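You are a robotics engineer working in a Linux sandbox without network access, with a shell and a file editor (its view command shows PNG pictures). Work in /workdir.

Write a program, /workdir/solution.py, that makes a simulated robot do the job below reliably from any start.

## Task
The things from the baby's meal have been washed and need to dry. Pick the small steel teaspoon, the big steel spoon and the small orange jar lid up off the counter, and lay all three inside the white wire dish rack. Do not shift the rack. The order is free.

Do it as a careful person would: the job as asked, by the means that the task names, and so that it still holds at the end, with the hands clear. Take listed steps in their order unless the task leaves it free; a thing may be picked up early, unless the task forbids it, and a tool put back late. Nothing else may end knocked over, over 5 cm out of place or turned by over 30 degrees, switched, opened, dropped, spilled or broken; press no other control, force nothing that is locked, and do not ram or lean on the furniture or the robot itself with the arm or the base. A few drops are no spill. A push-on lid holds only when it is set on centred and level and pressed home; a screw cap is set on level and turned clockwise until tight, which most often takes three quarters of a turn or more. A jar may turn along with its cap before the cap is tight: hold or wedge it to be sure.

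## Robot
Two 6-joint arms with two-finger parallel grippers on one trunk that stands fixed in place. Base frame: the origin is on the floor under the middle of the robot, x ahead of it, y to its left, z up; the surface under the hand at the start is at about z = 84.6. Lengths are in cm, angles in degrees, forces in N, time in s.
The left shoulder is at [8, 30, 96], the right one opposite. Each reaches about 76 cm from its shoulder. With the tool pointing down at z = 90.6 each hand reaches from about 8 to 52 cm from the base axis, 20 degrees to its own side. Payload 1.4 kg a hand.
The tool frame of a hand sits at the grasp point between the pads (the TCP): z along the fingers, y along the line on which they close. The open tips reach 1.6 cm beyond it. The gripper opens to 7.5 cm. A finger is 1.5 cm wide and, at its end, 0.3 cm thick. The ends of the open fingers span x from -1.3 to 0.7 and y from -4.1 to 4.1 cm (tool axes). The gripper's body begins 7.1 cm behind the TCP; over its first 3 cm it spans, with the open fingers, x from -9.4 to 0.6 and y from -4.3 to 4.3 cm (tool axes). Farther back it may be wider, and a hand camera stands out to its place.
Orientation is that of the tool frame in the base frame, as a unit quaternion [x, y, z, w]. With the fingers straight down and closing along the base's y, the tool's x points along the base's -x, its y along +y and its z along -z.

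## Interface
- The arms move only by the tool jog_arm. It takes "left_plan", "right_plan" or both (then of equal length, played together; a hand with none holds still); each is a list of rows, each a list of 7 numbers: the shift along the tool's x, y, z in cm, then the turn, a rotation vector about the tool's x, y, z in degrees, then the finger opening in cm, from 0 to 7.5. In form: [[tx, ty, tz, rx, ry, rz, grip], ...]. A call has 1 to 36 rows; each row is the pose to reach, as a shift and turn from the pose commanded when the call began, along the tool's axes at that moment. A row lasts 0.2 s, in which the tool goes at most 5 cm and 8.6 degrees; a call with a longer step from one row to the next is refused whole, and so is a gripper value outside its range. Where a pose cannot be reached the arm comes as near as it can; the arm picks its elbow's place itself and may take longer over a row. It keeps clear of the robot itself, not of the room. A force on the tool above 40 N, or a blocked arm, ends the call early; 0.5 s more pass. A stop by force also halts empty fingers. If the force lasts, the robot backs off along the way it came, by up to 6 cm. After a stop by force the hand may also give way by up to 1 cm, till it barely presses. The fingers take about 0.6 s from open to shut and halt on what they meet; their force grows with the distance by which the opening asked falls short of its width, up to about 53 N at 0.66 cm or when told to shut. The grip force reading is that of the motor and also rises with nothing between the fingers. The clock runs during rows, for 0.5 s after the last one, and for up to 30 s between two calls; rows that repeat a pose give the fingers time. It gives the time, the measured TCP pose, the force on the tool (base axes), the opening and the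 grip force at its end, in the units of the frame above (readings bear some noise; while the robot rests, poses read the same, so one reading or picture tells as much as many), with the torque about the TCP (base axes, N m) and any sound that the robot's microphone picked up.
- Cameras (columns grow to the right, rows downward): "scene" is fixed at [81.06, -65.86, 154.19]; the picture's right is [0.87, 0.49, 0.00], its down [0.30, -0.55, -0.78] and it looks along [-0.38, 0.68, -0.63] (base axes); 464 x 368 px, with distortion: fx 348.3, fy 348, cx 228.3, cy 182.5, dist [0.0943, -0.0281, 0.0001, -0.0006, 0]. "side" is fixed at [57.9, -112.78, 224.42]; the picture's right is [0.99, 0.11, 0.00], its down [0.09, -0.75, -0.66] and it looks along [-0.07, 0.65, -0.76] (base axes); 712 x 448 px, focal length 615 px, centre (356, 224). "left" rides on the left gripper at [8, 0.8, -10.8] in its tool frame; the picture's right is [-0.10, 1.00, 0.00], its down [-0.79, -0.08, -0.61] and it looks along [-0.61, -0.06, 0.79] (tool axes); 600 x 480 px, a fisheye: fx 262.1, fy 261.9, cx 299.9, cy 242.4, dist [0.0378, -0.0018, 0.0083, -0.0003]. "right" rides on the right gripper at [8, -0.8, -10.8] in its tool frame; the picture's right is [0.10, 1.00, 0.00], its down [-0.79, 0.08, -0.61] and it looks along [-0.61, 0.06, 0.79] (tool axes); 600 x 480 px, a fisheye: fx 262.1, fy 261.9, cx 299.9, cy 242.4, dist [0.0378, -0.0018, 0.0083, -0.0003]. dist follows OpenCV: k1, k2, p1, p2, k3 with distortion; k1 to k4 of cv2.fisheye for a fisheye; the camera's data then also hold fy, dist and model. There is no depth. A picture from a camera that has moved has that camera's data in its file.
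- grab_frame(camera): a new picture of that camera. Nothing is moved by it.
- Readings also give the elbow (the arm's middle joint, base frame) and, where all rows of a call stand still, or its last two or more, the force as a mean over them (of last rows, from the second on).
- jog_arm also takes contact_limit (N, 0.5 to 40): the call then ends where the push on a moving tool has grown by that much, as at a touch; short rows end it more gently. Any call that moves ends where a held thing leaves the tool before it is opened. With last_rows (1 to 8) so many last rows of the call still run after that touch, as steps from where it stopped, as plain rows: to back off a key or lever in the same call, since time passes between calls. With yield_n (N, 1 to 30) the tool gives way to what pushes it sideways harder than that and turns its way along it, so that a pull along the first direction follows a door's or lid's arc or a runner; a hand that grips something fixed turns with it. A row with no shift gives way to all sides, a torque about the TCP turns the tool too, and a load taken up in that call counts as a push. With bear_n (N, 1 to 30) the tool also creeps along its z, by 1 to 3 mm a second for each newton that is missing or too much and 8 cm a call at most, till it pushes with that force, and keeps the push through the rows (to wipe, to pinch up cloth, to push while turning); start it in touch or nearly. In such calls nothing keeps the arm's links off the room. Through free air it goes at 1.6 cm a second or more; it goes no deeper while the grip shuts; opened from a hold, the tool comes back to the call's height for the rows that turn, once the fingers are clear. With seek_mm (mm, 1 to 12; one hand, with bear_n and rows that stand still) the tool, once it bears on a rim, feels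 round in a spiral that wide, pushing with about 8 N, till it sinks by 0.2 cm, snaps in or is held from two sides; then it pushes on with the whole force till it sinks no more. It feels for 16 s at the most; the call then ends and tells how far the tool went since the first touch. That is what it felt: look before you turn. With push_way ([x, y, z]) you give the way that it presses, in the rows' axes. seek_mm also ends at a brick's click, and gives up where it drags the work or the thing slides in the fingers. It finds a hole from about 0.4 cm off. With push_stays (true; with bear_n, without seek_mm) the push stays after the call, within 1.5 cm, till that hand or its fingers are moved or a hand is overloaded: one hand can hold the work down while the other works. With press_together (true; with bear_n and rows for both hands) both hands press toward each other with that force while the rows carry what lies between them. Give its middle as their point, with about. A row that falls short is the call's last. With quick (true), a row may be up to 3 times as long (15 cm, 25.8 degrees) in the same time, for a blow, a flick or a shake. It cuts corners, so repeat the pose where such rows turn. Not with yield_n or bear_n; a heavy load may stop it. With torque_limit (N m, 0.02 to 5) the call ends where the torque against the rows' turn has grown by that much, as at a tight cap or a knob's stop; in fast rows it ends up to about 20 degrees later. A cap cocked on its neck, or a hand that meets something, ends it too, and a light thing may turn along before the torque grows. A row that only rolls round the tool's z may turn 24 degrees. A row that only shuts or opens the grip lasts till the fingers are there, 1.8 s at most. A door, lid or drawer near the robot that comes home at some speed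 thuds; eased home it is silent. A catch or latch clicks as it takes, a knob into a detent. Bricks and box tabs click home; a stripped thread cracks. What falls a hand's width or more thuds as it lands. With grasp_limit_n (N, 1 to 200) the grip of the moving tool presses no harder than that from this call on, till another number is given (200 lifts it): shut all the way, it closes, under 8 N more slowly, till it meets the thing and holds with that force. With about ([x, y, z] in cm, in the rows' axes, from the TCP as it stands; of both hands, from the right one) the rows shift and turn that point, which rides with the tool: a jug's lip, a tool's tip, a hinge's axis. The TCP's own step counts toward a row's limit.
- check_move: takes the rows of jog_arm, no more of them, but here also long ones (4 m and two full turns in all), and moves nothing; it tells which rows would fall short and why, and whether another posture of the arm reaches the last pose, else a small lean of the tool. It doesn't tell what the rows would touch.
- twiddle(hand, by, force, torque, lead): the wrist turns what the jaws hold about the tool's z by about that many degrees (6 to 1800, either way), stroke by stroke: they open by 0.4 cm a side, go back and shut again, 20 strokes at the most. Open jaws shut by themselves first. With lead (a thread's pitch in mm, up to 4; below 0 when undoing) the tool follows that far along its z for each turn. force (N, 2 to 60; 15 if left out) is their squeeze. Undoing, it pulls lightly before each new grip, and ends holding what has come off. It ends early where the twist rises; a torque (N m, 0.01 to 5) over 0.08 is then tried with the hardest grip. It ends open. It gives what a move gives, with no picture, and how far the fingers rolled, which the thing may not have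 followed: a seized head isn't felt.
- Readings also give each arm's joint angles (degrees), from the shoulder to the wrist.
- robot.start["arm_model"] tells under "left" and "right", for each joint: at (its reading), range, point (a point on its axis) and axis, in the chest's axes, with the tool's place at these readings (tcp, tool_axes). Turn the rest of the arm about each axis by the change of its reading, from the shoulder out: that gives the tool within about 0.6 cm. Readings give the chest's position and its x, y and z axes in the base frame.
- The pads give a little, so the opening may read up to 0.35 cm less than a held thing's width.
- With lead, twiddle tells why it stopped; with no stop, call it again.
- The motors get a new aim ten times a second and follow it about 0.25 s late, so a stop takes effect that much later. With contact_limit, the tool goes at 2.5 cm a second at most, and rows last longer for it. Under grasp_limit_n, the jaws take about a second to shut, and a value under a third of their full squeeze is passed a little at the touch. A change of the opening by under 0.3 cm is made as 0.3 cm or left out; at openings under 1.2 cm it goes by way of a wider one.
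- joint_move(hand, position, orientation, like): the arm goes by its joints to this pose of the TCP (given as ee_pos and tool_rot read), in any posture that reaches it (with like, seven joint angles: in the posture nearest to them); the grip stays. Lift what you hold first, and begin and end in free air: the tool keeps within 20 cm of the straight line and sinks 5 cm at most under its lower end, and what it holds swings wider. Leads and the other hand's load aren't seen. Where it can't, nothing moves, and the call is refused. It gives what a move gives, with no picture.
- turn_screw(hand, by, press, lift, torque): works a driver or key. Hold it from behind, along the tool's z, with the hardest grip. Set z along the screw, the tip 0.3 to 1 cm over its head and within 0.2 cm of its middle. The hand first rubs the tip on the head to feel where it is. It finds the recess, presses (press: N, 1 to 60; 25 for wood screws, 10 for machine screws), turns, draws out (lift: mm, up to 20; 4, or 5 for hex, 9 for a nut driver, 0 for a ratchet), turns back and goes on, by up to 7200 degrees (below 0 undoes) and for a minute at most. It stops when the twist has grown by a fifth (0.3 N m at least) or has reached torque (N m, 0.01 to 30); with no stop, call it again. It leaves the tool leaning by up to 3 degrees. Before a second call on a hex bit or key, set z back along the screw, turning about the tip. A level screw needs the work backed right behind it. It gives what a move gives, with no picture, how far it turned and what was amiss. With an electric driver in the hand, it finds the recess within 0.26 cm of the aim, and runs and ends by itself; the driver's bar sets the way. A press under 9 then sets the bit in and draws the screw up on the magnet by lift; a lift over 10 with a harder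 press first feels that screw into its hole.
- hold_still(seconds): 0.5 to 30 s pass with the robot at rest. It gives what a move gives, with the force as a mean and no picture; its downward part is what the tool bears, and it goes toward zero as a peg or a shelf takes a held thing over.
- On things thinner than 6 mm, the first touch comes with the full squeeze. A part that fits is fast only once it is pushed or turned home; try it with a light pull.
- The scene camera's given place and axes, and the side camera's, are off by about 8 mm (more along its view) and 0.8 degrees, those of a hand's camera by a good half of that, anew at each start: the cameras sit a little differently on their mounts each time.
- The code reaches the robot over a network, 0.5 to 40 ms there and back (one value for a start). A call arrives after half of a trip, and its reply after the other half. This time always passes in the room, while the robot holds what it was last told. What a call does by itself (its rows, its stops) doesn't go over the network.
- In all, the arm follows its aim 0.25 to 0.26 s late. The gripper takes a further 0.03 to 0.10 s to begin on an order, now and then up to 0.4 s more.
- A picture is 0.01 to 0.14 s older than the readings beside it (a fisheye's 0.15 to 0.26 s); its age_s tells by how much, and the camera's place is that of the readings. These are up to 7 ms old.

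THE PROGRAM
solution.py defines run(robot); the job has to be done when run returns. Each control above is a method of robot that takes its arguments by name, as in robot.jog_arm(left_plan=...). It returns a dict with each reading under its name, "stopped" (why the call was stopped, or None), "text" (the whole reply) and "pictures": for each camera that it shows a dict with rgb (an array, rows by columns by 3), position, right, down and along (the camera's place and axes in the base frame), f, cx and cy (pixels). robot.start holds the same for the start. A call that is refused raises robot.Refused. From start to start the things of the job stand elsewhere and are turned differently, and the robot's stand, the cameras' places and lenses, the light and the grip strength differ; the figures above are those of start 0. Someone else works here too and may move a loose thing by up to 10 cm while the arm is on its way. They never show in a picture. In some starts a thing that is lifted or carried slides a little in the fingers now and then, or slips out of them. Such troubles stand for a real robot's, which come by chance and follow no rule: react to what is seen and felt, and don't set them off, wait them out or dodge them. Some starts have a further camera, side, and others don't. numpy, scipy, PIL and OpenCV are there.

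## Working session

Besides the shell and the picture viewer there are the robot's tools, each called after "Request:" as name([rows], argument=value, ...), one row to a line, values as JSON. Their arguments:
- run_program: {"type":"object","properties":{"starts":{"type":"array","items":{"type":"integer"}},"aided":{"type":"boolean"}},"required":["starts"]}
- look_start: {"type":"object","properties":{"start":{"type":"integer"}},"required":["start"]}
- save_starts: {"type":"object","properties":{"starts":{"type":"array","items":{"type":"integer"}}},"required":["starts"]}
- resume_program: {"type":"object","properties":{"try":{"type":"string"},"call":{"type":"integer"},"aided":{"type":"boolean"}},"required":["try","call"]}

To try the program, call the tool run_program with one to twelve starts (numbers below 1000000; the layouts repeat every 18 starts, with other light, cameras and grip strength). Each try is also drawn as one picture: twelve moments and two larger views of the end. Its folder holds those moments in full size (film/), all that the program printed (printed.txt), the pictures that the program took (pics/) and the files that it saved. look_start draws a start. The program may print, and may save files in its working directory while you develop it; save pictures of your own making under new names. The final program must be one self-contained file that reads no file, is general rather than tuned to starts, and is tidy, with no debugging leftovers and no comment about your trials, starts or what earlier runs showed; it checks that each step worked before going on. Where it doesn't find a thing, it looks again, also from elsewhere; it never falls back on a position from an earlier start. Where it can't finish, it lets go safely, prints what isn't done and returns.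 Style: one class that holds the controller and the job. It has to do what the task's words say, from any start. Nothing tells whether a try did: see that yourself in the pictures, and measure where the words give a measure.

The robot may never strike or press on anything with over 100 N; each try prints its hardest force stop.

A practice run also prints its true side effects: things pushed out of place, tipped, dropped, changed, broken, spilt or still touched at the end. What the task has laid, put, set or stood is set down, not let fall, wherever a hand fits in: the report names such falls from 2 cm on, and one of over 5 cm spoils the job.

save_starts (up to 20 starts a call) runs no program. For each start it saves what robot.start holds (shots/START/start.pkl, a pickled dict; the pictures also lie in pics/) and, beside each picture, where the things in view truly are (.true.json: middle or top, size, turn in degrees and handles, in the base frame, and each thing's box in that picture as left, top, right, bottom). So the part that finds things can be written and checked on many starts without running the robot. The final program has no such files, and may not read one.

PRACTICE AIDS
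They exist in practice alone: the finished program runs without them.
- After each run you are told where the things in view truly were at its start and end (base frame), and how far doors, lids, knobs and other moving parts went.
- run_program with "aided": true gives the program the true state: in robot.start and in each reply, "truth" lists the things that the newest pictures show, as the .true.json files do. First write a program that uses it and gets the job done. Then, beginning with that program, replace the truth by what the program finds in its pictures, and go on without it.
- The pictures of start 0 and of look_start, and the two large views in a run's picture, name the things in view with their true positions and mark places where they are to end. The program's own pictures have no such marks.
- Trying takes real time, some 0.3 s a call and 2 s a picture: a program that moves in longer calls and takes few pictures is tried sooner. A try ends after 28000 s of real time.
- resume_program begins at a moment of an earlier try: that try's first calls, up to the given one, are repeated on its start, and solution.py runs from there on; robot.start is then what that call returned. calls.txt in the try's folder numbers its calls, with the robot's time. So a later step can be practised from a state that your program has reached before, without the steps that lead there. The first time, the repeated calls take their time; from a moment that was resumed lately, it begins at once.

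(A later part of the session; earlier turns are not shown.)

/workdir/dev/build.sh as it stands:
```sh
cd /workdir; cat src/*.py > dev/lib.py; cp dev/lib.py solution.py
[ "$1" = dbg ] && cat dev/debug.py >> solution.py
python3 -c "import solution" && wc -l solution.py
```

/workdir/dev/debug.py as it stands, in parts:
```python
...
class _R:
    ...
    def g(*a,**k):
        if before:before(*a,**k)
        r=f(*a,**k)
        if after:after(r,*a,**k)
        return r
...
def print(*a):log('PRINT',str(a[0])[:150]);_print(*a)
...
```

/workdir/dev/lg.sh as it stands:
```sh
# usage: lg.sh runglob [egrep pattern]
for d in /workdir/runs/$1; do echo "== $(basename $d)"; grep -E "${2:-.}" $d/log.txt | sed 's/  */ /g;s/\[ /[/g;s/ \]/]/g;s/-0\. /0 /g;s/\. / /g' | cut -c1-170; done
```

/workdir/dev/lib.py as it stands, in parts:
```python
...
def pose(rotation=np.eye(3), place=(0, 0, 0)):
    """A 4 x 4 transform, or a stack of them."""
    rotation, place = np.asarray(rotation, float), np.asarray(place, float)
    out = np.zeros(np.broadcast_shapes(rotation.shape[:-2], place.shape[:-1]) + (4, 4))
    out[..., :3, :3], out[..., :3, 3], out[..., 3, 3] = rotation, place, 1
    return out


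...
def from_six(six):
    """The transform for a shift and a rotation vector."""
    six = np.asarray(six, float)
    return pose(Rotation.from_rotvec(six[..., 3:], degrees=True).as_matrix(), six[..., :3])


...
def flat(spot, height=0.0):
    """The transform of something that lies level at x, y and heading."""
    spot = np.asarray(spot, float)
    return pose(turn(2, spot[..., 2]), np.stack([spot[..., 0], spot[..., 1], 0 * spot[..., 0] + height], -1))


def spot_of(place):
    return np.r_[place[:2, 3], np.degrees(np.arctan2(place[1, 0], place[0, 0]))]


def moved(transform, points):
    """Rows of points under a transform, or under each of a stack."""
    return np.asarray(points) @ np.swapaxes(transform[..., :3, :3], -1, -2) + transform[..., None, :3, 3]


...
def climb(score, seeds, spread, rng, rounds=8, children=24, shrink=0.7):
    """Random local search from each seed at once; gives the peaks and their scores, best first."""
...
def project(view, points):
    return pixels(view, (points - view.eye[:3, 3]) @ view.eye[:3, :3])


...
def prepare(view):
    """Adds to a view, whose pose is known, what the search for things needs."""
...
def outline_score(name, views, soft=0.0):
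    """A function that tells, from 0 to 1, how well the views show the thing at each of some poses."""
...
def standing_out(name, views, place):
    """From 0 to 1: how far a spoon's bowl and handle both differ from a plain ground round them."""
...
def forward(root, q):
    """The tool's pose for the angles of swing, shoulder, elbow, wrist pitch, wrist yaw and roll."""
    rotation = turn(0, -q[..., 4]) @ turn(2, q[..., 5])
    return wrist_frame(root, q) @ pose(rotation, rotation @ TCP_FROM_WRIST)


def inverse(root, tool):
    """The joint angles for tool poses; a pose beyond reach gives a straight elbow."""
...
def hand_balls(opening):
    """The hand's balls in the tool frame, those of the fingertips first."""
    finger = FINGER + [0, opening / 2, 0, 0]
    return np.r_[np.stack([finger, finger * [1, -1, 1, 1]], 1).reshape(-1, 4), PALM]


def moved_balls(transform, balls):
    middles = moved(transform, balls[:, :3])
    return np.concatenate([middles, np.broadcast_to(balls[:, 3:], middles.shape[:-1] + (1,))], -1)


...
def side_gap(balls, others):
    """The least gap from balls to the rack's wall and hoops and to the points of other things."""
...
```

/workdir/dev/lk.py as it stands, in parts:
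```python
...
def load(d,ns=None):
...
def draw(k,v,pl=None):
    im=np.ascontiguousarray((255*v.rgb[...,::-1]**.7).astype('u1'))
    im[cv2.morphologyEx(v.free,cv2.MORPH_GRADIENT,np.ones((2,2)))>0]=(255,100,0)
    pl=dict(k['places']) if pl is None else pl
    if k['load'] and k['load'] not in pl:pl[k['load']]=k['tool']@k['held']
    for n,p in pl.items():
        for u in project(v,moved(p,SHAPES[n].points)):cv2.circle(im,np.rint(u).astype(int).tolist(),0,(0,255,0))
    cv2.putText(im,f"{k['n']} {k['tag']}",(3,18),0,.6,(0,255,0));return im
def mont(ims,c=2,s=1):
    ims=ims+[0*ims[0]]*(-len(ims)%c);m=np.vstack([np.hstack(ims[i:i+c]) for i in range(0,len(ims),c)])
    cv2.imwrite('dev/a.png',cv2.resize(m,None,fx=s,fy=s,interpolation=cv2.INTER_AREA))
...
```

```bash
cd /workdir && sh dev/lg.sh '007*' 'PLAN|PRINT|TEXT|grip \(0|fit .* 1 0'
```

```text
== 007_start0
 11 PLAN lid 0.54 right [21.4 4.9 178.4 0 0 49.6 -0.4 -2 -7.1 181.1 2.2 -1.6 0.5]
 11 PLAN spoon 0.41 right [41.6 -0.9 -10.1 0.4 180 41 -2.3 -1.4 -7.1 -7.2 4.8 -3.4 0.2]
 15 fit spoon 1 0.0 [41.3 -0.9 -10.2] 0.39 true [41.6 -1.1 0.9 -11 0.]
 20 grip (0, 40) 0.6 47.1
 31 PLAN teaspoon 0.67 right [20.3 -6.1 0.6 1 180 49.2 -2.2 -1.4 -4 345.9 -2.3 1.1 0.7]
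 35 fit teaspoon 1 0.0 [20.3 -7.1 4.9] 0.12 true [20.4 -6.4 0.7 0 0.]
 35 PRINT not there
 40 PLAN teaspoon 0.65 right [20.4 -6.1 1.2 1.1 180 49.1 -5 -3.1 -4.1 -5.8 -4.2 5.2 0.5]
 44 fit teaspoon 1 0.0 [20.3 -7 4.8] 0.12 true [20.4 -6.4 0.7 0 0.]
 44 PRINT not there
 49 PLAN teaspoon 0.83 right [20.4 -6.1 0.2 1.1 180 49 -4.6 -0.5 -5.1 353.8 -6.4 -1 -0.1]
 53 fit teaspoon 1 0.0 [20 -7.1 8.6] 0.09 true [20.4 -6.4 0.7 0 0.]
 53 PRINT not there
 58 PLAN teaspoon 0.66 right [20.4 -6.1 0.2 1.1 180 49.1 -3.2 -1.5 -4 346.9 3.7 1.5 0.4]
 62 fit teaspoon 1 0.0 [20.3 -6.9 4.5] 0.11 true [20.4 -6.4 0.7 0 0.]
 62 PRINT not there
 67 PLAN teaspoon 0.62 right [20.4 -6.1 0.1 1.2 180 48.9 -4.1 -3.1 -4.1 356.4 -4.6 7.9 0.3]
 71 fit teaspoon 1 0.0 [20.3 -7.3 9.4] 0.12 true [20.4 -6.4 0.7 0 0.]
 71 PRINT not there
 76 PLAN teaspoon 0.66 right [20.4 -6.1 0.1 1.2 180 48.8 -2.5 -2.9 -3.9 347.2 -5.6 8.4 0.5]
 80 fit teaspoon 1 0.0 [20.3 -7.3 10.5] 0.12 true [20.4 -6.4 0.7 0 0.]
 80 PRINT not there
 85 PLAN teaspoon 0.66 right [20.4 -6.2 0.4 1.1 180 49 -3.7 -3 -4.3 362.9 -1.7 10.8 0.8]
 89 fit teaspoon 1 0.0 [20.6 -6.9 4.6] 0.11 true [20.4 -6.4 0.7 0 0.]
 89 PRINT not there
== 007_start17
 11 PLAN lid 0.57 left [-3.3 -25.7 329.6 0 0 49.1 -1.9 4 -8.1 346.6 -2.4 1.1 0.4]
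 11 PLAN spoon 2.11 right [-8.7 -37 -179.7 0.5 180 46.4 1.9 -6.9 -6.2 197.1 -2.4 -4.5 -0.2]
 15 fit spoon 1 0.0 [-8.6 -36.9 -179.4] 0.37 true [-8.9 -37.2 0.9 -180 0.]
 22 grip (0, 40) 0.58 47.7
 23 TEXT stopped in row 13 (right hand): the held thing left the tool; the commanded pose is now the measured one ['time_s: 56.5', "right joints allow a turn about the to
 23 PRINT the spoon slipped out of the hand
 28 PLAN spoon 1.04 right [-7.6 -37.1 178.7 0.9 180 18.7 -0.7 -10.5 -32.2 278.7 -0.7 3.7 -0.2]
 32 fit spoon 1 0.0 [-5.9 -38.9 201.7] 0.02 true [-13.4 -43.8 0.9 172 17.]
 32 PRINT not there
 37 PLAN spoon 1.08 right [-13.5 -43.4 170 0.5 180 41.6 -0.5 -10.7 -31.6 276.2 -0.9 4.9 -1.]
 41 fit spoon 1 0.0 [-13.1 -43.7 170.6] 0.54 true [-13.4 -43.8 0.9 172 17.]
 46 grip (0, 40) 0.61 49.4
 47 TEXT stopped in row 13 (right hand): the held thing left the tool; the commanded pose is now the measured one ['time_s: 127.8', "right joints allow a turn about the t
 47 PRINT the spoon slipped out of the hand
 52 PLAN spoon 1.04 right [-10.8 -43.7 166.7 1 180 34.1 -2.9 -10.2 -32.7 280.8 1.5 2.9 -0.3]
 56 fit spoon 1 0.0 [-10.9 -43.9 167.2] 0.58 true [-11.1 -44 0.9 169 17.]
 59 fit spoon 1 0.0 [-10.8 -43.7 167.1] 0.56 true [-11.1 -44 0.9 169 17.]
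 63 grip (0, 40) 0.65 48.6
 64 TEXT stopped in row 13 (right hand): the held thing left the tool; the commanded pose is now the measured one ['time_s: 169.8', "right joints allow a turn about the t
 64 PRINT the spoon slipped out of the hand
 69 PLAN spoon 1.06 right [-9.6 -44.7 171.6 1 180 33.8 -3.5 -10.1 -31.6 282.2 0.1 4.2 -0.4]
 73 fit spoon 1 0.0 [-9.4 -44.9 170.9] 0.56 true [-9.8 -44.9 0.9 170 14.]
 77 grip (0, 40) 0.6 47.0
 88 PLAN spoon 1.03 right [-10.5 -37.5 -99.8 0.5 0 -10.2 -0.5 -10.7 -31.4 278.3 -0.4 4.6 -0.2]
 92 fit spoon 1 0.0 [-8.4 -35.7 -106.3] 0.12 true [-10.5 -37.5 0.9 -132 0.]
 92 PRINT not there
 97 PLAN spoon 2.13 right [-10.4 -37.3 -131.2 1.6 180 45.7 7.6 -7 -5.4 192.1 -0.6 3.2 -0.2]
101 fit spoon 1 0.0 [-10 -37.2 -131.8] 0.38 true [-10.5 -37.5 0.9 -132 0.]
105 grip (0, 40) 0.55 50.9
118 PLAN teaspoon 0.86 right [-14 -23.7 -94.4 0.3 180 28.5 1.7 -10.6 -28.5 133 -2.4 -1.7 0.1]
122 fit teaspoon 1 0.0 [-14.2 -23.8 -87.] 0.38 true [-14.1 -23.9 0.7 -95 0.]
126 fit teaspoon 1 0.0 [-13.9 -23.7 -95.2] 0.37 true [-14.1 -23.9 0.7 -95 0.]
130 fit teaspoon 1 0.0 [-14.3 -24 -90.4] 0.42 true [-14.1 -23.9 0.7 -95 0.]
138 grip (0, 40) 0.51 48.3
== 007_start7
 11 PLAN lid 3.15 right [21.4 4.8 155.4 0 0 52.5 4 7 -7.4 159.7 2.1 0.9 0.4]
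 11 PLAN spoon 0.67 right [42.2 -5.4 -43.8 1.2 180 21.4 0.9 35.9 -0.6 233.7 -0.6 -3.9 0.1]
 15 fit spoon 1 0.0 [42.4 -5.9 -43.5] 0.56 true [42.5 -5.3 0.9 -44 0.]
 21 grip (0, 40) 0.6 34.3
 38 PLAN spoon 0.64 right [39.2 1.1 -124.7 0.2 180 24.1 2.8 39.7 -5.6 193.9 0 0.5 0.1]
 42 fit spoon 1 0.0 [39.1 1.3 -124.] 0.58 true [39.6 1 0.9 -125 14.]
 45 grip (0, 40) 0.6 33.6
 62 PLAN spoon 0.62 right [44.1 -0.8 -157.5 0.8 180 19.7 2.2 37.7 -2 216.4 -1.6 -2.5 -0.]
 66 fit spoon 1 0.0 [42.5 -0.2 -171.5] 0.23 true [44.2 -0.8 0.9 174 14.]
 72 grip (0, 40) 0.19 34.6
 88 PLAN spoon 0.61 right [44.8 -0.8 -159.7 0.9 180 29.2 0.7 35.6 -0.1 238.3 1.3 -2.1 -0.2]
 92 fit spoon 1 0.0 [43.6 -0.9 -183.] 0.26 true [44.8 -1.1 0.9 167 4.]
 95 grip (0, 40) 0.19 34.0
108 PLAN spoon 0.60 right [38.6 1.2 -126.9 0.9 180 23.4 0.9 35.7 -0.2 239 -0.1 0.7 -0.4]
112 fit spoon 1 0.0 [37.9 1.2 -152.3] 0.31 true [38.7 0.7 0.9 -158 17.]
117 grip (0, 40) 0.19 33.8
118 TEXT stopped in row 17 (right hand): the held thing left the tool; the commanded pose is now the measured one ['time_s: 250.2', "right joints allow a turn about the t
118 PRINT the spoon slipped out of the hand
123 PLAN spoon 0.77 right [42.4 3.2 -163.7 0 180 34 10.4 35.9 -0.3 237.1 -1.5 2.5 -0.4]
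127 fit spoon 1 0.0 [42.9 4 -160.2] 0.53 true [42.6 3.5 0.9 -162 14.]
132 fit spoon 1 0.0 [43.2 4 -160.8] 0.58 true [42.6 3.5 0.9 -162 14.]
138 grip (0, 40) 0.67 49.2
151 PLAN spoon 0.62 right [37.7 1.2 -128.3 0.2 180 27.3 2.5 37.4 -1.1 220.8 -0.9 -0.1 -0.5]
155 fit spoon 1 0.0 [37 1.4 -128.4] 0.68 true [37.4 1.2 0.9 -129 0.]
164 grip (0, 40) 0.62 34.0
176 PLAN spoon 0.63 right [43.8 -0.6 -159.4 -0.2 180 24.3 2.3 38.7 -3.3 210.6 -0.7 -2.5 -0.3]
180 fit spoon 1 0.0 [43.8 -0.3 -159.2] 0.60 true [43.6 -0.6 0.9 -160 14.]
189 grip (0, 40) 0.62 42.8
```

```bash
cd /workdir && sed -n '/^ 13 /,/^ 23 PRINT/p' runs/007_start17/log.txt | sed 's/  */ /g' | cut -c1-600; sh dev/lg.sh '007*17' 'lower' | head -8; python3 - <<'E'
import sys;sys.path.insert(0,'dev')
from lk import *
ims=[draw(k,v) for d,ns in(('0',[35]),('17',[15,122,130]),('7',[42,66])) for k,v in load('runs/007_start'+d,ns)]
mont([i[:330,60:540] for i in ims],3,.9)
J=pickle.load(open('runs/007_start17/jogs.pkl','rb'))
for j in J:
    if j['n'] in(23,47,64,78):print(len(j['cmd']),j['cmd'][0],j['m1'])
E
```

```text
 13 look r 0.55/209 at [-10.5 -36.8 20.4] d [-0.3 0.1 -0.4] w 3.0
 15 look r - at [ -9.3 -37. 4.2] d [0. 0. 0.] w 3.0
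 15 fit spoon 1 0.0 [ -8.6 -36.9 -179.4] 0.37 true [ -8.9 -37.2 0.9 -180. 0. ]
 19 settle 4 [ 0. -0. 0.] was [ 0. -0.1 0.3]
 21 lower 2 [-0.1 -0. -0.2] lead [-0.1 0.6 0.4 0. -0.1 -0.3] F [-0.7, -0.6, 2.1] gap 2.2
 22 grip (0, 40) 0.58 47.7
 23 TEXT stopped in row 13 (right hand): the held thing left the tool; the commanded pose is now the measured one ['time_s: 56.5', "right joints allow a turn about the tool's z of: [110.0, -130.0]", 'stopped in row 13 (right hand): the held thing left the tool; the commanded pose is now the measured one']
 23 PRINT the spoon slipped out of the hand
== 007_start17
 21 lower 2 [-0.1 0 -0.2] lead [-0.1 0.6 0.4 0 -0.1 -0.3] F [-0.7, -0.6, 2.1] gap 2.2
 45 lower 1 [-0.1 0 0.3] lead [-0.2 0.8 -0.3 0 -0.1 -0.2] F [-3.9, -0.1, 0.0] gap 3.0
 62 lower 2 [0.1 0 0.2] lead [0.2 1.2 0.8 -0.5 0 -0.2] F [0.1, -0.1, 4.6] gap 3.0
 76 lower 1 [0 0 0.3] lead [-0.2 0.9 -0.4 0.2 0.1 0.1] F [-2.1, -0.1, 0.4] gap 3.0
 83 lower 1 [0.1 -0.1 0.] lead [-0.1 0.5 0.5 -0.3 0.1 0.3] F [-7.5, -1.1, -0.6] gap 3.0
104 lower 1 [0.1 0.1 0.2] lead [0 0.7 0.2 0 0.1 0.2] F [-0.4, -0.6, 1.0] gap 2.5
113 lower 2 [0.1 0.2 1.9] lead [0 3.8 1 -1.4 -0.5 0.5] F [-2.2, -2.2, 9.6] gap -0.4
23 [ 10.87  30.34 105.46   3.24  -3.81   8.84] [ 10.9  22.2 105.5   3.3  -3.7   9.1]
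22 [ 2.68 46.34 67.38 59.   -1.76 10.76] [ 2.8 36.  67.8 58.7 -1.8 11. ]
22 [ 2.66 55.6  52.63 66.74 -1.59 13.8 ] [ 2.5 45.5 52.5 66.7 -1.5 13.8]
22 [ 1.35 57.04 48.23 67.06 -1.12  9.85] [ 1.3 35.3 48.6 67.1 -1.1  9.8]
```

View /workdir/dev/a.png

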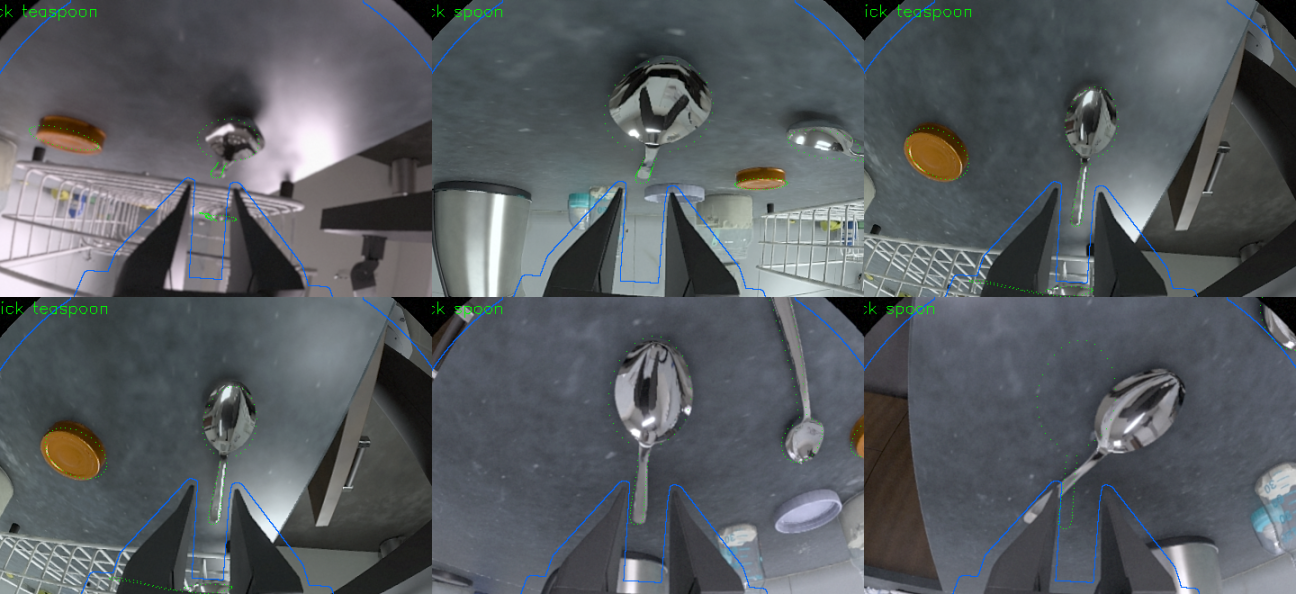

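```bash
cd /workdir && python3 - <<'E'
import sys;sys.path.insert(0,'dev')
from lk import *
np.set_printoptions(precision=1,formatter={'float':lambda x:'%.1f'%x})
for d,lo,hi in(('7',20,120),('17',78,117)):
  for k in pickle.load(open(f'runs/007_start{d}/looks.pkl','rb')):
    if lo<k['n']<hi:print(k['n'],k['tag'][:4],'w',k['width'],'tcp',k['tool'][:3,3],'true',k['true']['spoon'],*([moved(k['tool']@k['held'],[[0,0,.9]])[0],spot_of(k['tool']@k['held'])[2].round()] if k['load'] else []))
E
```

```text
24 lay  w 0.6 tcp [38.5 0.2 18.5] true [39.5 1.4 18.0 -127.0 26.0] [39.1 1.3 18.1] -125.0
26 lay  w 0.6 tcp [38.3 0.5 4.2] true [39.4 1.4 3.4 -126.0 11.0] [38.9 1.5 3.5] -124.0
36 lay  w 1.99 tcp [38.5 0.2 2.5] true [39.6 1.0 0.9 -125.0 14.0]
38 lay  w 1.99 tcp [38.6 0.3 17.5] true [39.6 1.0 0.9 -125.0 14.0]
40 pick w 3.0 tcp [39.0 0.8 17.6] true [39.6 1.0 0.9 -125.0 14.0]
42 pick w 3.0 tcp [38.4 0.6 4.3] true [39.6 1.0 0.9 -125.0 14.0]
48 lay  w 0.6 tcp [41.9 -1.5 17.8] true [42.8 -0.8 17.3 -161.0 39.0] [42.9 -0.8 17.1] -157.0
50 lay  w 0.6 tcp [43.2 -0.7 4.1] true [44.3 -0.3 3.4 -161.0 25.0] [44.2 -0.2 3.3] -157.0
60 lay  w 1.97 tcp [43.2 -1.1 3.1] true [44.2 -0.8 0.9 174.0 14.0]
62 lay  w 1.97 tcp [43.2 -1.0 17.1] true [44.2 -0.8 0.9 174.0 14.0]
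64 pick w 2.98 tcp [43.1 -1.0 18.2] true [44.2 -0.8 0.9 174.0 14.0]
66 pick w 2.98 tcp [42.9 -0.7 4.5] true [44.2 -0.8 0.9 174.0 14.0]
75 lay  w 0.19 tcp [41.2 -0.6 19.5] true [41.9 0.1 19.5 -164.0 110.0] [42.1 0.2 18.9] -156.0
77 lay  w 0.19 tcp [43.8 -1.2 3.7] true [44.6 -0.6 3.8 -169.0 92.0] [44.8 -0.8 2.9] -160.0
86 lay  w 1.97 tcp [43.8 -1.1 3.0] true [44.8 -1.1 0.9 167.0 4.0]
88 lay  w 1.97 tcp [43.8 -1.1 17.7] true [44.8 -1.1 0.9 167.0 4.0]
90 pick w 2.98 tcp [43.5 -1.0 17.5] true [44.8 -1.1 0.9 167.0 4.0]
92 pick w 2.98 tcp [43.8 -0.7 4.2] true [44.8 -1.1 0.9 167.0 4.0]
98 lay  w 0.19 tcp [38.2 0.6 19.0] true [38.5 1.4 19.1 -136.0 105.0] [38.7 1.7 18.5] -128.0
100 lay  w 0.19 tcp [37.5 0.5 3.7] true [37.9 1.1 3.8 -136.0 92.0] [38.0 1.4 3.0] -127.0
106 lay  w 1.97 tcp [38.0 0.6 3.0] true [38.7 0.7 0.9 -158.0 17.0]
108 lay  w 1.97 tcp [38.1 0.5 18.4] true [38.7 0.7 0.9 -158.0 17.0]
110 pick w 2.98 tcp [37.7 0.4 17.8] true [38.7 0.7 0.9 -158.0 17.0]
112 pick w 2.98 tcp [38.1 0.8 4.2] true [38.7 0.7 0.9 -158.0 17.0]
80 lay  w 0.6 tcp [-9.8 -35.5 18.0] true [-9.6 -34.5 17.3 -99.0 8.0] [-9.5 -34.5 17.4] -96.0
82 lay  w 0.58 tcp [-10.4 -38.2 4.1] true [-10.7 -37.0 3.2 -104.0 18.0] [-10.2 -37.3 3.4] -99.0
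86 lay  w 1.96 tcp [-10.7 -38.2 3.5] true [-10.5 -37.5 0.9 -132.0 0.0]
88 lay  w 1.96 tcp [-10.7 -38.0 17.9] true [-10.5 -37.5 0.9 -132.0 0.0]
90 pick w 2.95 tcp [-10.1 -37.9 17.3] true [-10.5 -37.5 0.9 -132.0 0.0]
92 pick w 2.95 tcp [-10.4 -38.2 4.0] true [-10.5 -37.5 0.9 -132.0 0.0]
95 surv w 0.0 tcp [-22.7 -43.0 19.3] true [-10.5 -37.5 0.9 -132.0 0.0]
97 surv w 0.0 tcp [-18.5 -27.8 19.3] true [-10.5 -37.5 0.9 -132.0 0.0]
99 pick w 3.0 tcp [-11.4 -39.1 18.2] true [-10.5 -37.5 0.9 -132.0 0.0]
101 pick w 3.0 tcp [-11.5 -39.0 4.0] true [-10.5 -37.5 0.9 -132.0 0.0]
108 lay  w 0.55 tcp [-9.8 -7.4 18.0] true [-8.1 -6.7 17.5 -168.0 11.0] [-7.5 -6.8 17.6] -168.0
110 lay  w 0.55 tcp [-9.3 -5.7 6.4] true [-7.7 -5.4 5.5 -169.0 5.0] [-7.1 -5.2 5.6] -169.0
116 lay  w 1.96 tcp [-8.9 -5.6 6.4] true [-7.5 -5.1 3.3 -168.0 0.0]
```

```bash
cd /workdir && sh dev/build.sh; cat >> solution.py <<'E'
def run(robot):
    np.set_printoptions(precision=2,suppress=True)
    r=robot.start
    for k,(dz,n) in enumerate([(1,2),(1,2),(0,15),(1,2),(1,2),(1,2),(1,2),(1,2),(2,2),(2,2),(0,10)]):
        R=Rotation.from_quat(r['right_tool_rot']).as_matrix()
        r=robot.jog_arm(right_plan=[[*(R.T@[0,0,dz]),0,0,0,0]]*n)
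        t=[t for t in robot.grab_frame(camera='right')['truth'] if t['name']=='spoon']
        print(r['time_s'],r['right_ee_pos'][2],r['right_gripper_width'],r['right_grasp_force'],r['stopped'],t and (t[0]['centre'],t[0]['yaw'],t[0]['tilt']))
        if r['stopped']:break
E
```

```text
1239 solution.py
```

Request:
resume_program(try="007_start17", call=22, aided=true)

```text
start 17: the program ran to its end; ended at 62 s after 14 calls; force stops 0; side effects: spoon was let fall 4 cm into its place; picture: runs/008_start17/film.png
truly, at the start (base frame, cm): teaspoon middle [49.8, -7.3, 85.0], turned -93.0 degrees; dish rack middle [63.1, 17.1, 90.6], turned 2.0 degrees; spoon middle [55.5, -20.4, 85.2], turned -178.0 degrees; lid middle [60.7, -8.8, 84.9], turned -93.0 degrees; baby bottle middle [73.0, -24.2, 88.9], turned -118.0 degrees; jar lid middle [71.6, -15.3, 85.0], turned -93.0 degrees; onion end middle [63.1, 50.1, 86.1], turned -23.0 degrees; electric kettle middle [73.7, -47.4, 94.0], turned -134.0 degrees; kettle switch middle [68.1, -53.1, 103.1], turned to 0.0 degrees (shut 0.0, open 12.0); baby bottle hood middle [79.8, -29.0, 87.7], turned -73.0 degrees; teal teat ring middle [79.8, -29.0, 87.0], turned -73.0 degrees; kettle lid middle [75.6, -45.5, 102.8], turned to -0.0 degrees (shut 0.0, open 80.0); plastic cup middle [55.8, -41.1, 51.1], turned -93.0 degrees; milk powder jar middle [75.4, -6.4, 89.0], turned -93.0 degrees; measuring scoop middle [77.4, -6.8, 88.4], turned 176.0 degrees; tumbler middle [56.1, -17.6, 50.7], turned -93.0 degrees
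truly, at the end (base frame, cm): teaspoon middle [49.8, -7.3, 85.0], turned -93.0 degrees; dish rack middle [63.1, 17.1, 90.6], turned 2.0 degrees; spoon middle [56.3, -20.4, 85.2], turned -177.0 degrees; lid middle [60.7, -8.8, 84.9], turned -93.0 degrees; jar lid middle [71.6, -15.3, 85.0], turned -93.0 degrees; baby bottle middle [73.0, -24.2, 88.9], turned -118.0 degrees; milk powder jar middle [75.4, -6.4, 89.0], turned -93.0 degrees; measuring scoop middle [77.4, -6.8, 88.4], turned 176.0 degrees; baby bottle hood middle [79.8, -29.0, 87.7], turned -73.0 degrees; teal teat ring middle [79.8, -29.0, 87.0], turned -73.0 degrees; electric kettle middle [73.7, -47.4, 94.0], turned -134.0 degrees; kettle lid middle [75.6, -45.5, 102.8], turned to -0.0 degrees (shut 0.0, open 80.0); kettle switch middle [68.1, -53.1, 103.1], turned to 0.0 degrees (shut 0.0, open 12.0); onion end middle [63.1, 50.1, 86.1], turned -23.0 degrees; tumbler middle [56.1, -17.6, 50.7], turned -93.0 degrees; tumbler middle [69.0, -18.3, 50.7], turned -93.0 degrees
truly, parts that move: kettle switch turns from 0 (shut) to 12 (open) degrees: 0 at the start, 0 to 0 on the way, 0 at the end; kettle lid turns from 0 (shut) to 80 (open) degrees: -0 at the start, -0 to -0 on the way, -0 at the end
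53.9 85.15 0.58 48.1 None ([55.5, -20.5, 85.2], -179.0, 9)
54.8 85.43 0.58 47.8 None ([54.9, -20.7, 85.4], -179.0, 9)
58.4 85.42 0.58 48.2 None ([54.9, -20.7, 85.4], -179.0, 9)
59.3 86.29 0.58 48.7 None ([54.8, -20.7, 86.0], -179.0, 8)
60.2 87.2 0.58 47.7 None ([54.8, -20.7, 86.9], -179.0, 8)
61.2 88.26 0.58 48.4 None ([54.8, -20.7, 88.0], -179.0, 8)
62.3 89.28 0.0 6.5 stopped in row 2 (right hand): the held thing left the tool; the commanded pose is now the measured one ([56.3, -20.4, 85.2], -177.0, 3)
```

```bash
cd /workdir && sed -n '/^110 /,/^114 /p' runs/007_start17/log.txt | sed 's/  */ /g'; python3 - <<'E'
import sys;sys.path.insert(0,'dev')
from lk import *
k=[k for k in pickle.load(open('runs/007_start17/looks.pkl','rb')) if k['n']==110][0]
for dz in(0,-.5):
  b=moved_balls(pose(place=[0,0,dz])@k['tool'],hand_balls(.6));g=side_gap(b[:,None],cKDTree(np.zeros((0,3))));i=np.argsort(g)[:3];print(k['reg'],g[i],hand_balls(.6)[i],b[i])
for d in('0','7','17'):
  J=pickle.load(open(f'runs/007_start{d}/jogs.pkl','rb'))
  for h in('right','left'):
    X=[j for j in J if j['hand']==h]
    clip=np.array([b['cmd'][0]-a['cmd'][-1] for a,b in zip(X,X[1:])]);o=[]
    for i in range(6):
        r={1:[],-1:[]}
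        for j in X:
            dq=np.diff(j['cmd'][:,i]);dq=dq[abs(dq)>1e-6]
            if len(dq) and abs(j['m1'][i]-j['m0'][i])>.25 and np.sign(j['m1'][i]-j['m0'][i])==np.sign(dq[-1]):r[int(np.sign(dq[-1]))].append(j['cmd'][-1,i]-j['m1'][i])
        o.append(' '.join('%.2f±%.2f'%(np.median(r[s]),np.subtract(*np.percentile(r[s],[80,20]))/2) if r[s] else '-' for s in(1,-1)))
    print(d,h[0],(abs(clip).max(1)>.01).sum(),' | '.join(o))
J=pickle.load(open(f'runs/007_start7/jogs.pkl','rb'))
np.set_printoptions(precision=1,formatter={'float':lambda x:'%4.1f'%x})
for j in J:
    if 49<=j['n']<=57 or 27<=j['n']<=33:print(j['n'],'dcmd',j['cmd'][-1]-j['cmd'][0],'dmeas',j['m1']-j['m0'],'lead',j['cmd'][-1]-j['m1'])
E
```

```text
110 look r - at [-9.3 -5.7 6.4] d [0. 0. 0.] w 0.55 held [-7.1 -5.2 5.4] -169.0 true [ -7.7 -5.4 5.5 -169. 5. ]
111 settle 1 [ 0. -0. -0.1] was [-0.3 -0.1 -0.1]
113 lower 2 [0.1 0.2 1.9] lead [ 0. 3.8 1. -1.4 -0.5 0.5] F [-2.2, -2.2, 9.6] gap -0.4
114 grip (2.0,) 1.96 0.0
False [-0.36 -0.19  1.19] [[ 3.17  0.   -9.3   0.7 ]
 [ 4.73  0.   -9.9   0.7 ]
 [ 1.6   0.   -8.7   0.7 ]] [[-17.87  -8.04  10.48   0.7 ]
 [-19.38  -8.22   9.77   0.7 ]
 [-16.36  -7.85  11.18   0.7 ]]
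False [-0.38 -0.17  1.17] [[ 3.17  0.   -9.3   0.7 ]
 [ 4.73  0.   -9.9   0.7 ]
 [ 1.6   0.   -8.7   0.7 ]] [[-17.87  -8.04   9.98   0.7 ]
 [-19.38  -8.22   9.27   0.7 ]
 [-16.36  -7.85  10.68   0.7 ]]
0 r 1 0.17±0.10 -0.17±0.10 | 0.64±0.11 -0.65±0.09 | 0.32±0.24 -0.35±0.19 | 0.05±0.17 -0.46±0.24 | 0.42±0.14 -0.18±0.12 | 0.40±0.10 -0.22±0.21
0 l 0 0.32±0.09 -0.19±0.00 | 0.81±0.22 -0.51±0.20 | 0.42±0.05 -0.10±0.45 | -0.14±0.05 -0.40±0.23 | 0.42±0.00 -0.36±0.09 | 0.36±0.20 -0.42±0.03
7 r 13 0.09±0.13 -0.17±0.09 | 0.66±0.36 -0.90±0.44 | 0.14±0.49 -0.32±0.55 | 0.18±0.37 0.02±0.25 | 0.24±0.20 -0.08±0.07 | 0.09±0.12 -0.14±0.10
7 l 0 -0.09±0.14 -0.37±0.02 | 0.76±0.11 -0.40±0.21 | 0.43±0.39 -0.93±0.24 | 0.06±0.15 -0.67±0.26 | 0.21±0.00 -0.47±0.10 | 0.32±0.18 -0.38±0.04
17 r 15 0.07±0.09 -0.22±0.13 | 0.74±0.20 -0.70±0.24 | 0.14±0.63 -0.71±0.63 | 0.34±0.29 -0.10±0.32 | 0.26±0.26 -0.05±0.09 | 0.27±0.12 -0.23±0.12
17 l 1 0.28±0.14 -0.44±0.00 | -0.38±0.03 -0.64±0.54 | 0.60±0.30 0.88±0.58 | -0.63±0.34 -0.70±0.18 | 0.70±0.00 -0.54±0.23 | 0.47±0.11 -0.12±0.07
27 dcmd [-0.2 -1.0  0.9 -0.6 -0.3 -0.7] dmeas [-0.1 -0.2  1.8 -1.1 -0.3 -0.2] lead [-0.1 -0.5 -0.4  0.1 -0.1 -0.4]
28 dcmd [ 0.0 -0.0 -0.9  0.6  0.4 -0.2] dmeas [ 0.0  0.0 -0.2  0.3  0.3 -0.5] lead [-0.1 -0.5 -1.2  0.4 -0.0 -0.0]
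29 dcmd [ 0.0 -0.0 -0.7  0.2 -0.4  0.6] dmeas [ 0.0 -0.2 -0.8  0.1 -0.2  0.2] lead [-0.1 -0.4 -1.1  0.5 -0.2  0.4]
30 dcmd [ 0.0  1.0  0.1  0.1 -0.0  0.1] dmeas [ 0.0  0.0  0.0  0.0  0.0  0.1] lead [-0.1  0.7 -1.1  0.6 -0.2  0.4]
31 dcmd [ 0.0  0.2  0.1  0.1 -0.0  0.0] dmeas [ 0.0  0.1  0.4 -0.2  0.0  0.1] lead [-0.1  0.7 -1.4  0.9 -0.2  0.3]
32 dcmd [ 0.0  2.5 -0.3  0.3 -0.0 -0.1] dmeas [ 0.1  2.4 -1.4  1.1 -0.1  0.0] lead [-0.2  0.9 -0.3  0.1 -0.1  0.3]
33 dcmd [-0.1  0.1  1.7 -1.1  0.4 -0.1] dmeas [-0.1  0.7  0.0  0.0  0.1  0.1] lead [-0.2  0.3  1.4 -1.0  0.2  0.1]
49 dcmd [-1.3 17.8 -0.9 -0.7 -0.1 -1.4] dmeas [-1.3 16.7 -1.8 -0.1 -0.4 -0.9] lead [-0.1  0.1  0.5 -0.5 -0.1  0.1]
51 dcmd [ 0.0 -1.0  0.9 -0.3  0.6  0.4] dmeas [ 0.0  0.0 -0.6  0.5  0.1  0.3] lead [-0.1 -0.9  2.0 -1.2  0.4  0.3]
52 dcmd [ 0.0 -0.4  1.5 -0.8  0.2  0.1] dmeas [ 0.0  0.0  3.0 -1.6  0.1  0.3] lead [-0.1 -1.2  0.4 -0.2  0.6  0.1]
53 dcmd [ 0.0 -0.4 -2.3  1.2  0.1 -0.5] dmeas [-0.1 -1.0 -1.1  0.4  0.3 -0.4] lead [ 0.0 -0.6 -0.8  0.6  0.4 -0.1]
54 dcmd [ 0.2  1.7 -0.4  0.4 -0.7  0.4] dmeas [ 0.3  0.5 -1.0  0.8 -0.2  0.4] lead [-0.1  0.6 -0.2  0.2 -0.1 -0.0]
55 dcmd [-0.3  0.1  1.1 -0.8  0.0 -0.4] dmeas [-0.3  0.0  2.6 -1.8  0.0 -0.1] lead [-0.0  0.8 -1.7  1.2 -0.1 -0.4]
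56 dcmd [ 0.3  0.1 -2.0  1.4  0.0 -0.1] dmeas [ 0.2  0.3 -2.2  1.7  0.0 -0.4] lead [ 0.0  0.6 -1.5  0.7 -0.1 -0.1]
57 dcmd [-0.3  2.4  2.0 -1.2  0.0  0.6] dmeas [-0.1  2.1  0.1 -0.4 -0.1  0.4] lead [-0.1  0.9  0.4 -0.1  0.1  0.1]
```

```bash
cd /workdir && python3 - <<'E'
import sys;sys.path.insert(0,'dev')
from lk import *
R=[]
for d in('0','7','17'):
  J=[j for j in pickle.load(open(f'runs/007_start{d}/jogs.pkl','rb')) if j['hand']=='right']
  root=np.eye(4);C=forward(root,J[0]['cmd'][0])
  for j in J:
    C=C@inv(forward(root,j['cmd'][0]))@forward(root,j['cmd'][-1])
    if 'stopped' in j['text']:C=forward(root,j['m1']);continue
    q=inverse(root,C);j['true']=q
    R.append((d,j))
np.set_printoptions(precision=1,formatter={'float':lambda x:'%4.1f'%x})
for d,j in R:
    if d=='7' and (16<=j['n']<=33 or 49<=j['n']<=57):print(j['n'],len(j['cmd']),'cmd',j['true'][1:4],'meas',j['m1'][1:4],'lead',j['true']-j['m1'],'xyz',(forward(root,j['true'])-forward(root,j['m1']))[:3,3])
for lo,hi in((20,45),(45,60),(60,80),(80,130)):
  for big in(0,1):
    e=np.array([(j['true']-j['m1'])[2]*np.sign(j['m1']-j['m0'])[2] for d,j in R if lo<j['m1'][2]<hi and abs(j['m1']-j['m0'])[2]>.3 and (len(j['cmd'])>6)==big]);print(lo,big,len(e),np.percentile(e,[10,30,50,70,90]) if len(e) else 0)
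E
```

```text
16 4 cmd [35.3 75.6 47.3] meas [36.7 75.1 47.6] lead [-0.2 -1.4  0.5 -0.3  0.5 -0.3] xyz [ 0.1 -0.1  0.9]
17 4 cmd [34.5 75.7 47.1] meas [35.5 75.4 47.3] lead [-0.3 -1.0  0.3 -0.2  0.4 -0.4] xyz [ 0.0 -0.1  0.7]
18 4 cmd [36.3 74.9 47.6] meas [35.6 75.4 47.5] lead [-0.2  0.7 -0.5  0.1 -0.2 -0.3] xyz [ 0.2 -0.2 -0.3]
19 4 cmd [36.6 74.7 47.6] meas [35.9 75.3 47.4] lead [ 0.0  0.7 -0.6  0.2 -0.2 -0.3] xyz [ 0.2 -0.0 -0.3]
20 8 cmd [39.8 74.7 47.6] meas [39.0 75.0 47.5] lead [-0.0  0.8 -0.3  0.1 -0.2 -0.2] xyz [ 0.0 -0.1 -0.5]
21 9 cmd [39.8 74.7 47.6] meas [39.4 74.6 47.6] lead [-0.0  0.4  0.1  0.0 -0.1 -0.1] xyz [-0.1 -0.1 -0.3]
22 22 cmd [16.9 74.7 47.6] meas [18.1 74.7 48.1] lead [-0.0 -1.2 -0.0 -0.5  0.0 -0.1] xyz [-0.0 -0.0  1.1]
23 17 cmd [40.6 39.4 61.4] meas [40.2 39.7 61.3] lead [ 0.1  0.4 -0.3  0.1 -0.1  0.4] xyz [ 0.1  0.1 -0.2]
25 20 cmd [56.9 38.9 61.6] meas [56.6 38.4 62.0] lead [ 0.0  0.3  0.5 -0.4 -0.0  0.1] xyz [-0.0  0.0 -0.5]
27 4 cmd [55.9 39.8 61.0] meas [56.4 40.2 60.9] lead [-0.1 -0.5 -0.4  0.1 -0.1 -0.4] xyz [ 0.2 -0.1  0.7]
28 4 cmd [55.9 38.8 61.6] meas [56.4 40.0 61.2] lead [-0.1 -0.5 -1.2  0.4 -0.0 -0.0] xyz [ 0.3 -0.0  1.1]
29 4 cmd [55.8 38.1 61.8] meas [56.2 39.2 61.3] lead [-0.1 -0.4 -1.1  0.5 -0.2  0.4] xyz [ 0.3 -0.1  0.9]
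30 4 cmd [56.9 38.1 61.9] meas [56.2 39.2 61.3] lead [-0.1  0.7 -1.1  0.6 -0.2  0.4] xyz [ 0.1 -0.1 -0.1]
31 4 cmd [57.0 38.2 62.0] meas [56.3 39.6 61.1] lead [-0.1  0.7 -1.4  0.9 -0.2  0.3] xyz [ 0.1 -0.1 -0.0]
32 7 cmd [59.6 37.9 62.3] meas [58.7 38.2 62.2] lead [-0.2  0.9 -0.3  0.1 -0.1  0.3] xyz [ 0.0 -0.2 -0.6]
33 5 cmd [59.7 39.6 61.2] meas [59.4 38.2 62.2] lead [-0.2  0.3  1.4 -1.0  0.2  0.1] xyz [-0.1 -0.1 -0.9]
49 21 cmd [56.0 39.9 69.6] meas [55.9 39.4 70.1] lead [-0.1  0.1  0.5 -0.5 -0.1  0.1] xyz [ 0.0 -0.1 -0.3]
51 4 cmd [55.0 40.8 69.4] meas [55.9 38.8 70.6] lead [-0.1 -0.9  2.0 -1.2  0.4  0.3] xyz [-0.1  0.0 -0.2]
52 4 cmd [54.7 42.2 68.6] meas [55.9 41.8 69.0] lead [-0.1 -1.2  0.4 -0.4  0.6  0.1] xyz [ 0.1  0.1  0.9]
53 4 cmd [54.3 40.0 69.7] meas [54.9 40.7 69.4] lead [ 0.0 -0.6 -0.7  0.3  0.4 -0.1] xyz [ 0.1  0.2  0.9]
54 4 cmd [56.0 39.5 70.2] meas [55.4 39.7 70.2] lead [-0.1  0.6 -0.2 -0.0 -0.1 -0.0] xyz [ 0.1 -0.1 -0.4]
55 4 cmd [56.2 40.6 69.4] meas [55.4 42.3 68.4] lead [-0.0  0.8 -1.7  1.0 -0.1 -0.4] xyz [ 0.1 -0.0  0.1]
56 4 cmd [56.3 38.5 70.8] meas [55.7 40.1 70.1] lead [ 0.0  0.6 -1.6  0.7 -0.1 -0.1] xyz [ 0.2  0.1  0.2]
57 9 cmd [58.7 40.6 69.7] meas [57.8 40.2 69.7] lead [-0.1  0.9  0.4 -0.0  0.1  0.1] xyz [-0.2 -0.1 -1.0]
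20 0 55 [-1.5 -0.4  0.2  0.4  1.1]
20 1 59 [-1.3 -0.5  0.0  0.4  0.7]
45 0 20 [-0.3 -0.1  0.0  0.3  0.8]
45 1 35 [-0.3 -0.1  0.2  0.4  0.7]
60 0 9 [ 0.2  0.3  0.3  0.5  0.7]
60 1 30 [-0.1  0.2  0.3  0.5  0.8]
80 0 1 [ 0.3  0.3  0.3  0.3  0.3]
80 1 34 [-0.0  0.1  0.3  0.5  0.6]
```

```bash
cd /workdir
cat > dev/t14.py <<'E'
import sys;sys.path.insert(0,'dev')
from lk import *
rng=np.random.default_rng(0)
np.set_printoptions(formatter={'float':lambda x:'%4.1f'%x})
def halved(v,f=.5):
    sm=lambda im:cv2.resize(im,None,fx=f,fy=f,interpolation=cv2.INTER_AREA)
    return prepare(SimpleNamespace(**{**vars(v),'rgb':sm(v.rgb),'free':sm(v.free),'focal':v.focal*f,'centre':(v.centre+.5)*f-.5}))
ims=[]
for d,ns in(('006_start3',[15,40,64]),('007_start0',[15,35,44]),('007_start17',[15,32,41,92,101,122,130]),('007_start7',[15,42,66,112])):
  for k,v in load('runs/'+d,ns):
    n=k['tag'].split()[1];t=k['true'][n];F=flat(t[[0,1,3]]);o=f"{d[-2:]} {k['n']} {n[:3]} {t[4]:.0f}"
    for u in(v,halved(v)):
        sc=outline_score(n,[u]);P=lambda s:F@from_six(s)
        for sp in([.3,.3,0,0,0,2],[.3,.3,.2,6*(n!='lid'),0,2]):
            s,m=climb(lambda s:sc(P(s))-.05*s[:,2]**2,rng.normal(size=(12,6))*sp,np.array(sp),rng,rounds=12,children=40,shrink=.82)
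            o+=f" | {m[0]:.2f}"
        o+=f" {standing_out(n,[u],P(s[0])):.2f} {s[0][[0,1,2,3,5]]}"
        if u is v and k['n'] in(15,35,122,42):
            c=project(v,F[:3,3]).astype(int);im=draw(k,v,{n:P(s[0])});ims.append(cv2.resize(im[30:250,230:390],None,fx=2,fy=2))
    print(o)
mont(ims,4,.9)
E
python3 dev/t14.py
```

```text
t3 15 spo 0 | 0.35 | 0.47 0.66 [-0.3 -0.3 -0.3  3.0  0.2] | 0.39 | 0.50 0.68 [-0.3 -0.4 -0.3  2.1  0.3]
t3 40 tea 2 | 0.50 | 0.55 0.38 [ 0.2  0.0 -0.2 -4.1 -0.4] | 0.47 | 0.48 0.64 [-0.1  0.1  0.1 -0.9  0.2]
t3 64 lid 0 | 0.66 | 0.82 0.02 [ 0.0  0.0 -0.4  0.0 -1.6] | 0.80 | 0.87 0.01 [ 0.0  0.0 -0.4  0.0  7.6]
t0 15 spo 0 | 0.39 | 0.41 0.43 [-0.4  0.1 -0.3  0.9  1.0] | 0.41 | 0.43 0.44 [-0.7  0.0 -0.4  1.6  0.3]
t0 35 tea 0 | 0.27 | 0.31 0.02 [-0.4 -0.1 -0.1  4.4  1.6] | 0.25 | 0.32 0.05 [-0.0 -1.0 -0.1 17.8 13.5]
t0 44 tea 0 | 0.27 | 0.30 0.03 [-0.2  0.1 -0.0  3.4  1.1] | 0.33 | 0.33 0.06 [-0.4 -0.9 -0.1  2.8  9.6]
17 15 spo 0 | 0.24 | 0.31 0.82 [-0.2 -0.4 -0.6  1.3  0.4] | 0.26 | 0.36 0.67 [-0.4 -0.3 -0.6  2.4  0.4]
17 32 spo 17 | 0.38 | 0.48 0.90 [ 0.1 -0.0 -0.2  8.8 -1.2] | 0.43 | 0.45 0.84 [ 0.2 -0.2  0.1  6.8 -1.3]
17 41 spo 17 | 0.42 | 0.54 0.61 [-0.1  0.2 -0.2 18.7  0.2] | 0.47 | 0.60 0.70 [-0.6  0.2 -0.3 17.8  0.4]
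17 92 spo 0 | 0.31 | 0.34 0.18 [ 0.4  0.4 -0.1 -5.5 -0.0] | 0.33 | 0.34 0.17 [ 0.2  0.3  0.1 -7.0  0.1]
17 101 spo 0 | 0.29 | 0.32 0.41 [-0.4  0.0  0.1 -10.9 -0.3] | 0.28 | 0.31 0.51 [-0.6 -0.0 -0.3 -7.0 -0.3]
17 122 tea 0 | 0.39 | 0.45 0.34 [-0.3  0.2 -0.4  4.0  0.9] | 0.44 | 0.49 0.33 [-0.1  0.2 -0.3  3.2  1.1]
17 130 tea 0 | 0.37 | 0.50 0.40 [-0.1  0.2 -0.3 -1.9  0.6] | 0.45 | 0.51 0.47 [-0.0  0.2 -0.3  0.1  1.1]
t7 15 spo 0 | 0.40 | 0.51 0.71 [ 0.1 -0.5 -0.4  3.0  0.2] | 0.49 | 0.58 0.78 [-0.0 -0.6 -0.5 -2.4  0.2]
t7 42 spo 14 | 0.38 | 0.46 0.91 [-0.1 -0.7 -0.3 -5.7  0.7] | 0.46 | 0.57 0.81 [ 0.3 -0.8 -0.2 -17.7 -0.2]
t7 66 spo 14 | 0.45 | 0.55 0.88 [ 0.5 -0.9 -0.4 -15.7  1.1] | 0.45 | 0.53 0.86 [ 0.5 -0.8 -0.2 -15.3  1.1]
t7 112 spo 17 | 0.42 | 0.51 0.56 [ 0.5  0.0  0.1 17.9  0.8] | 0.47 | 0.57 0.57 [ 0.5 -0.0  0.1 16.9  1.2]
```

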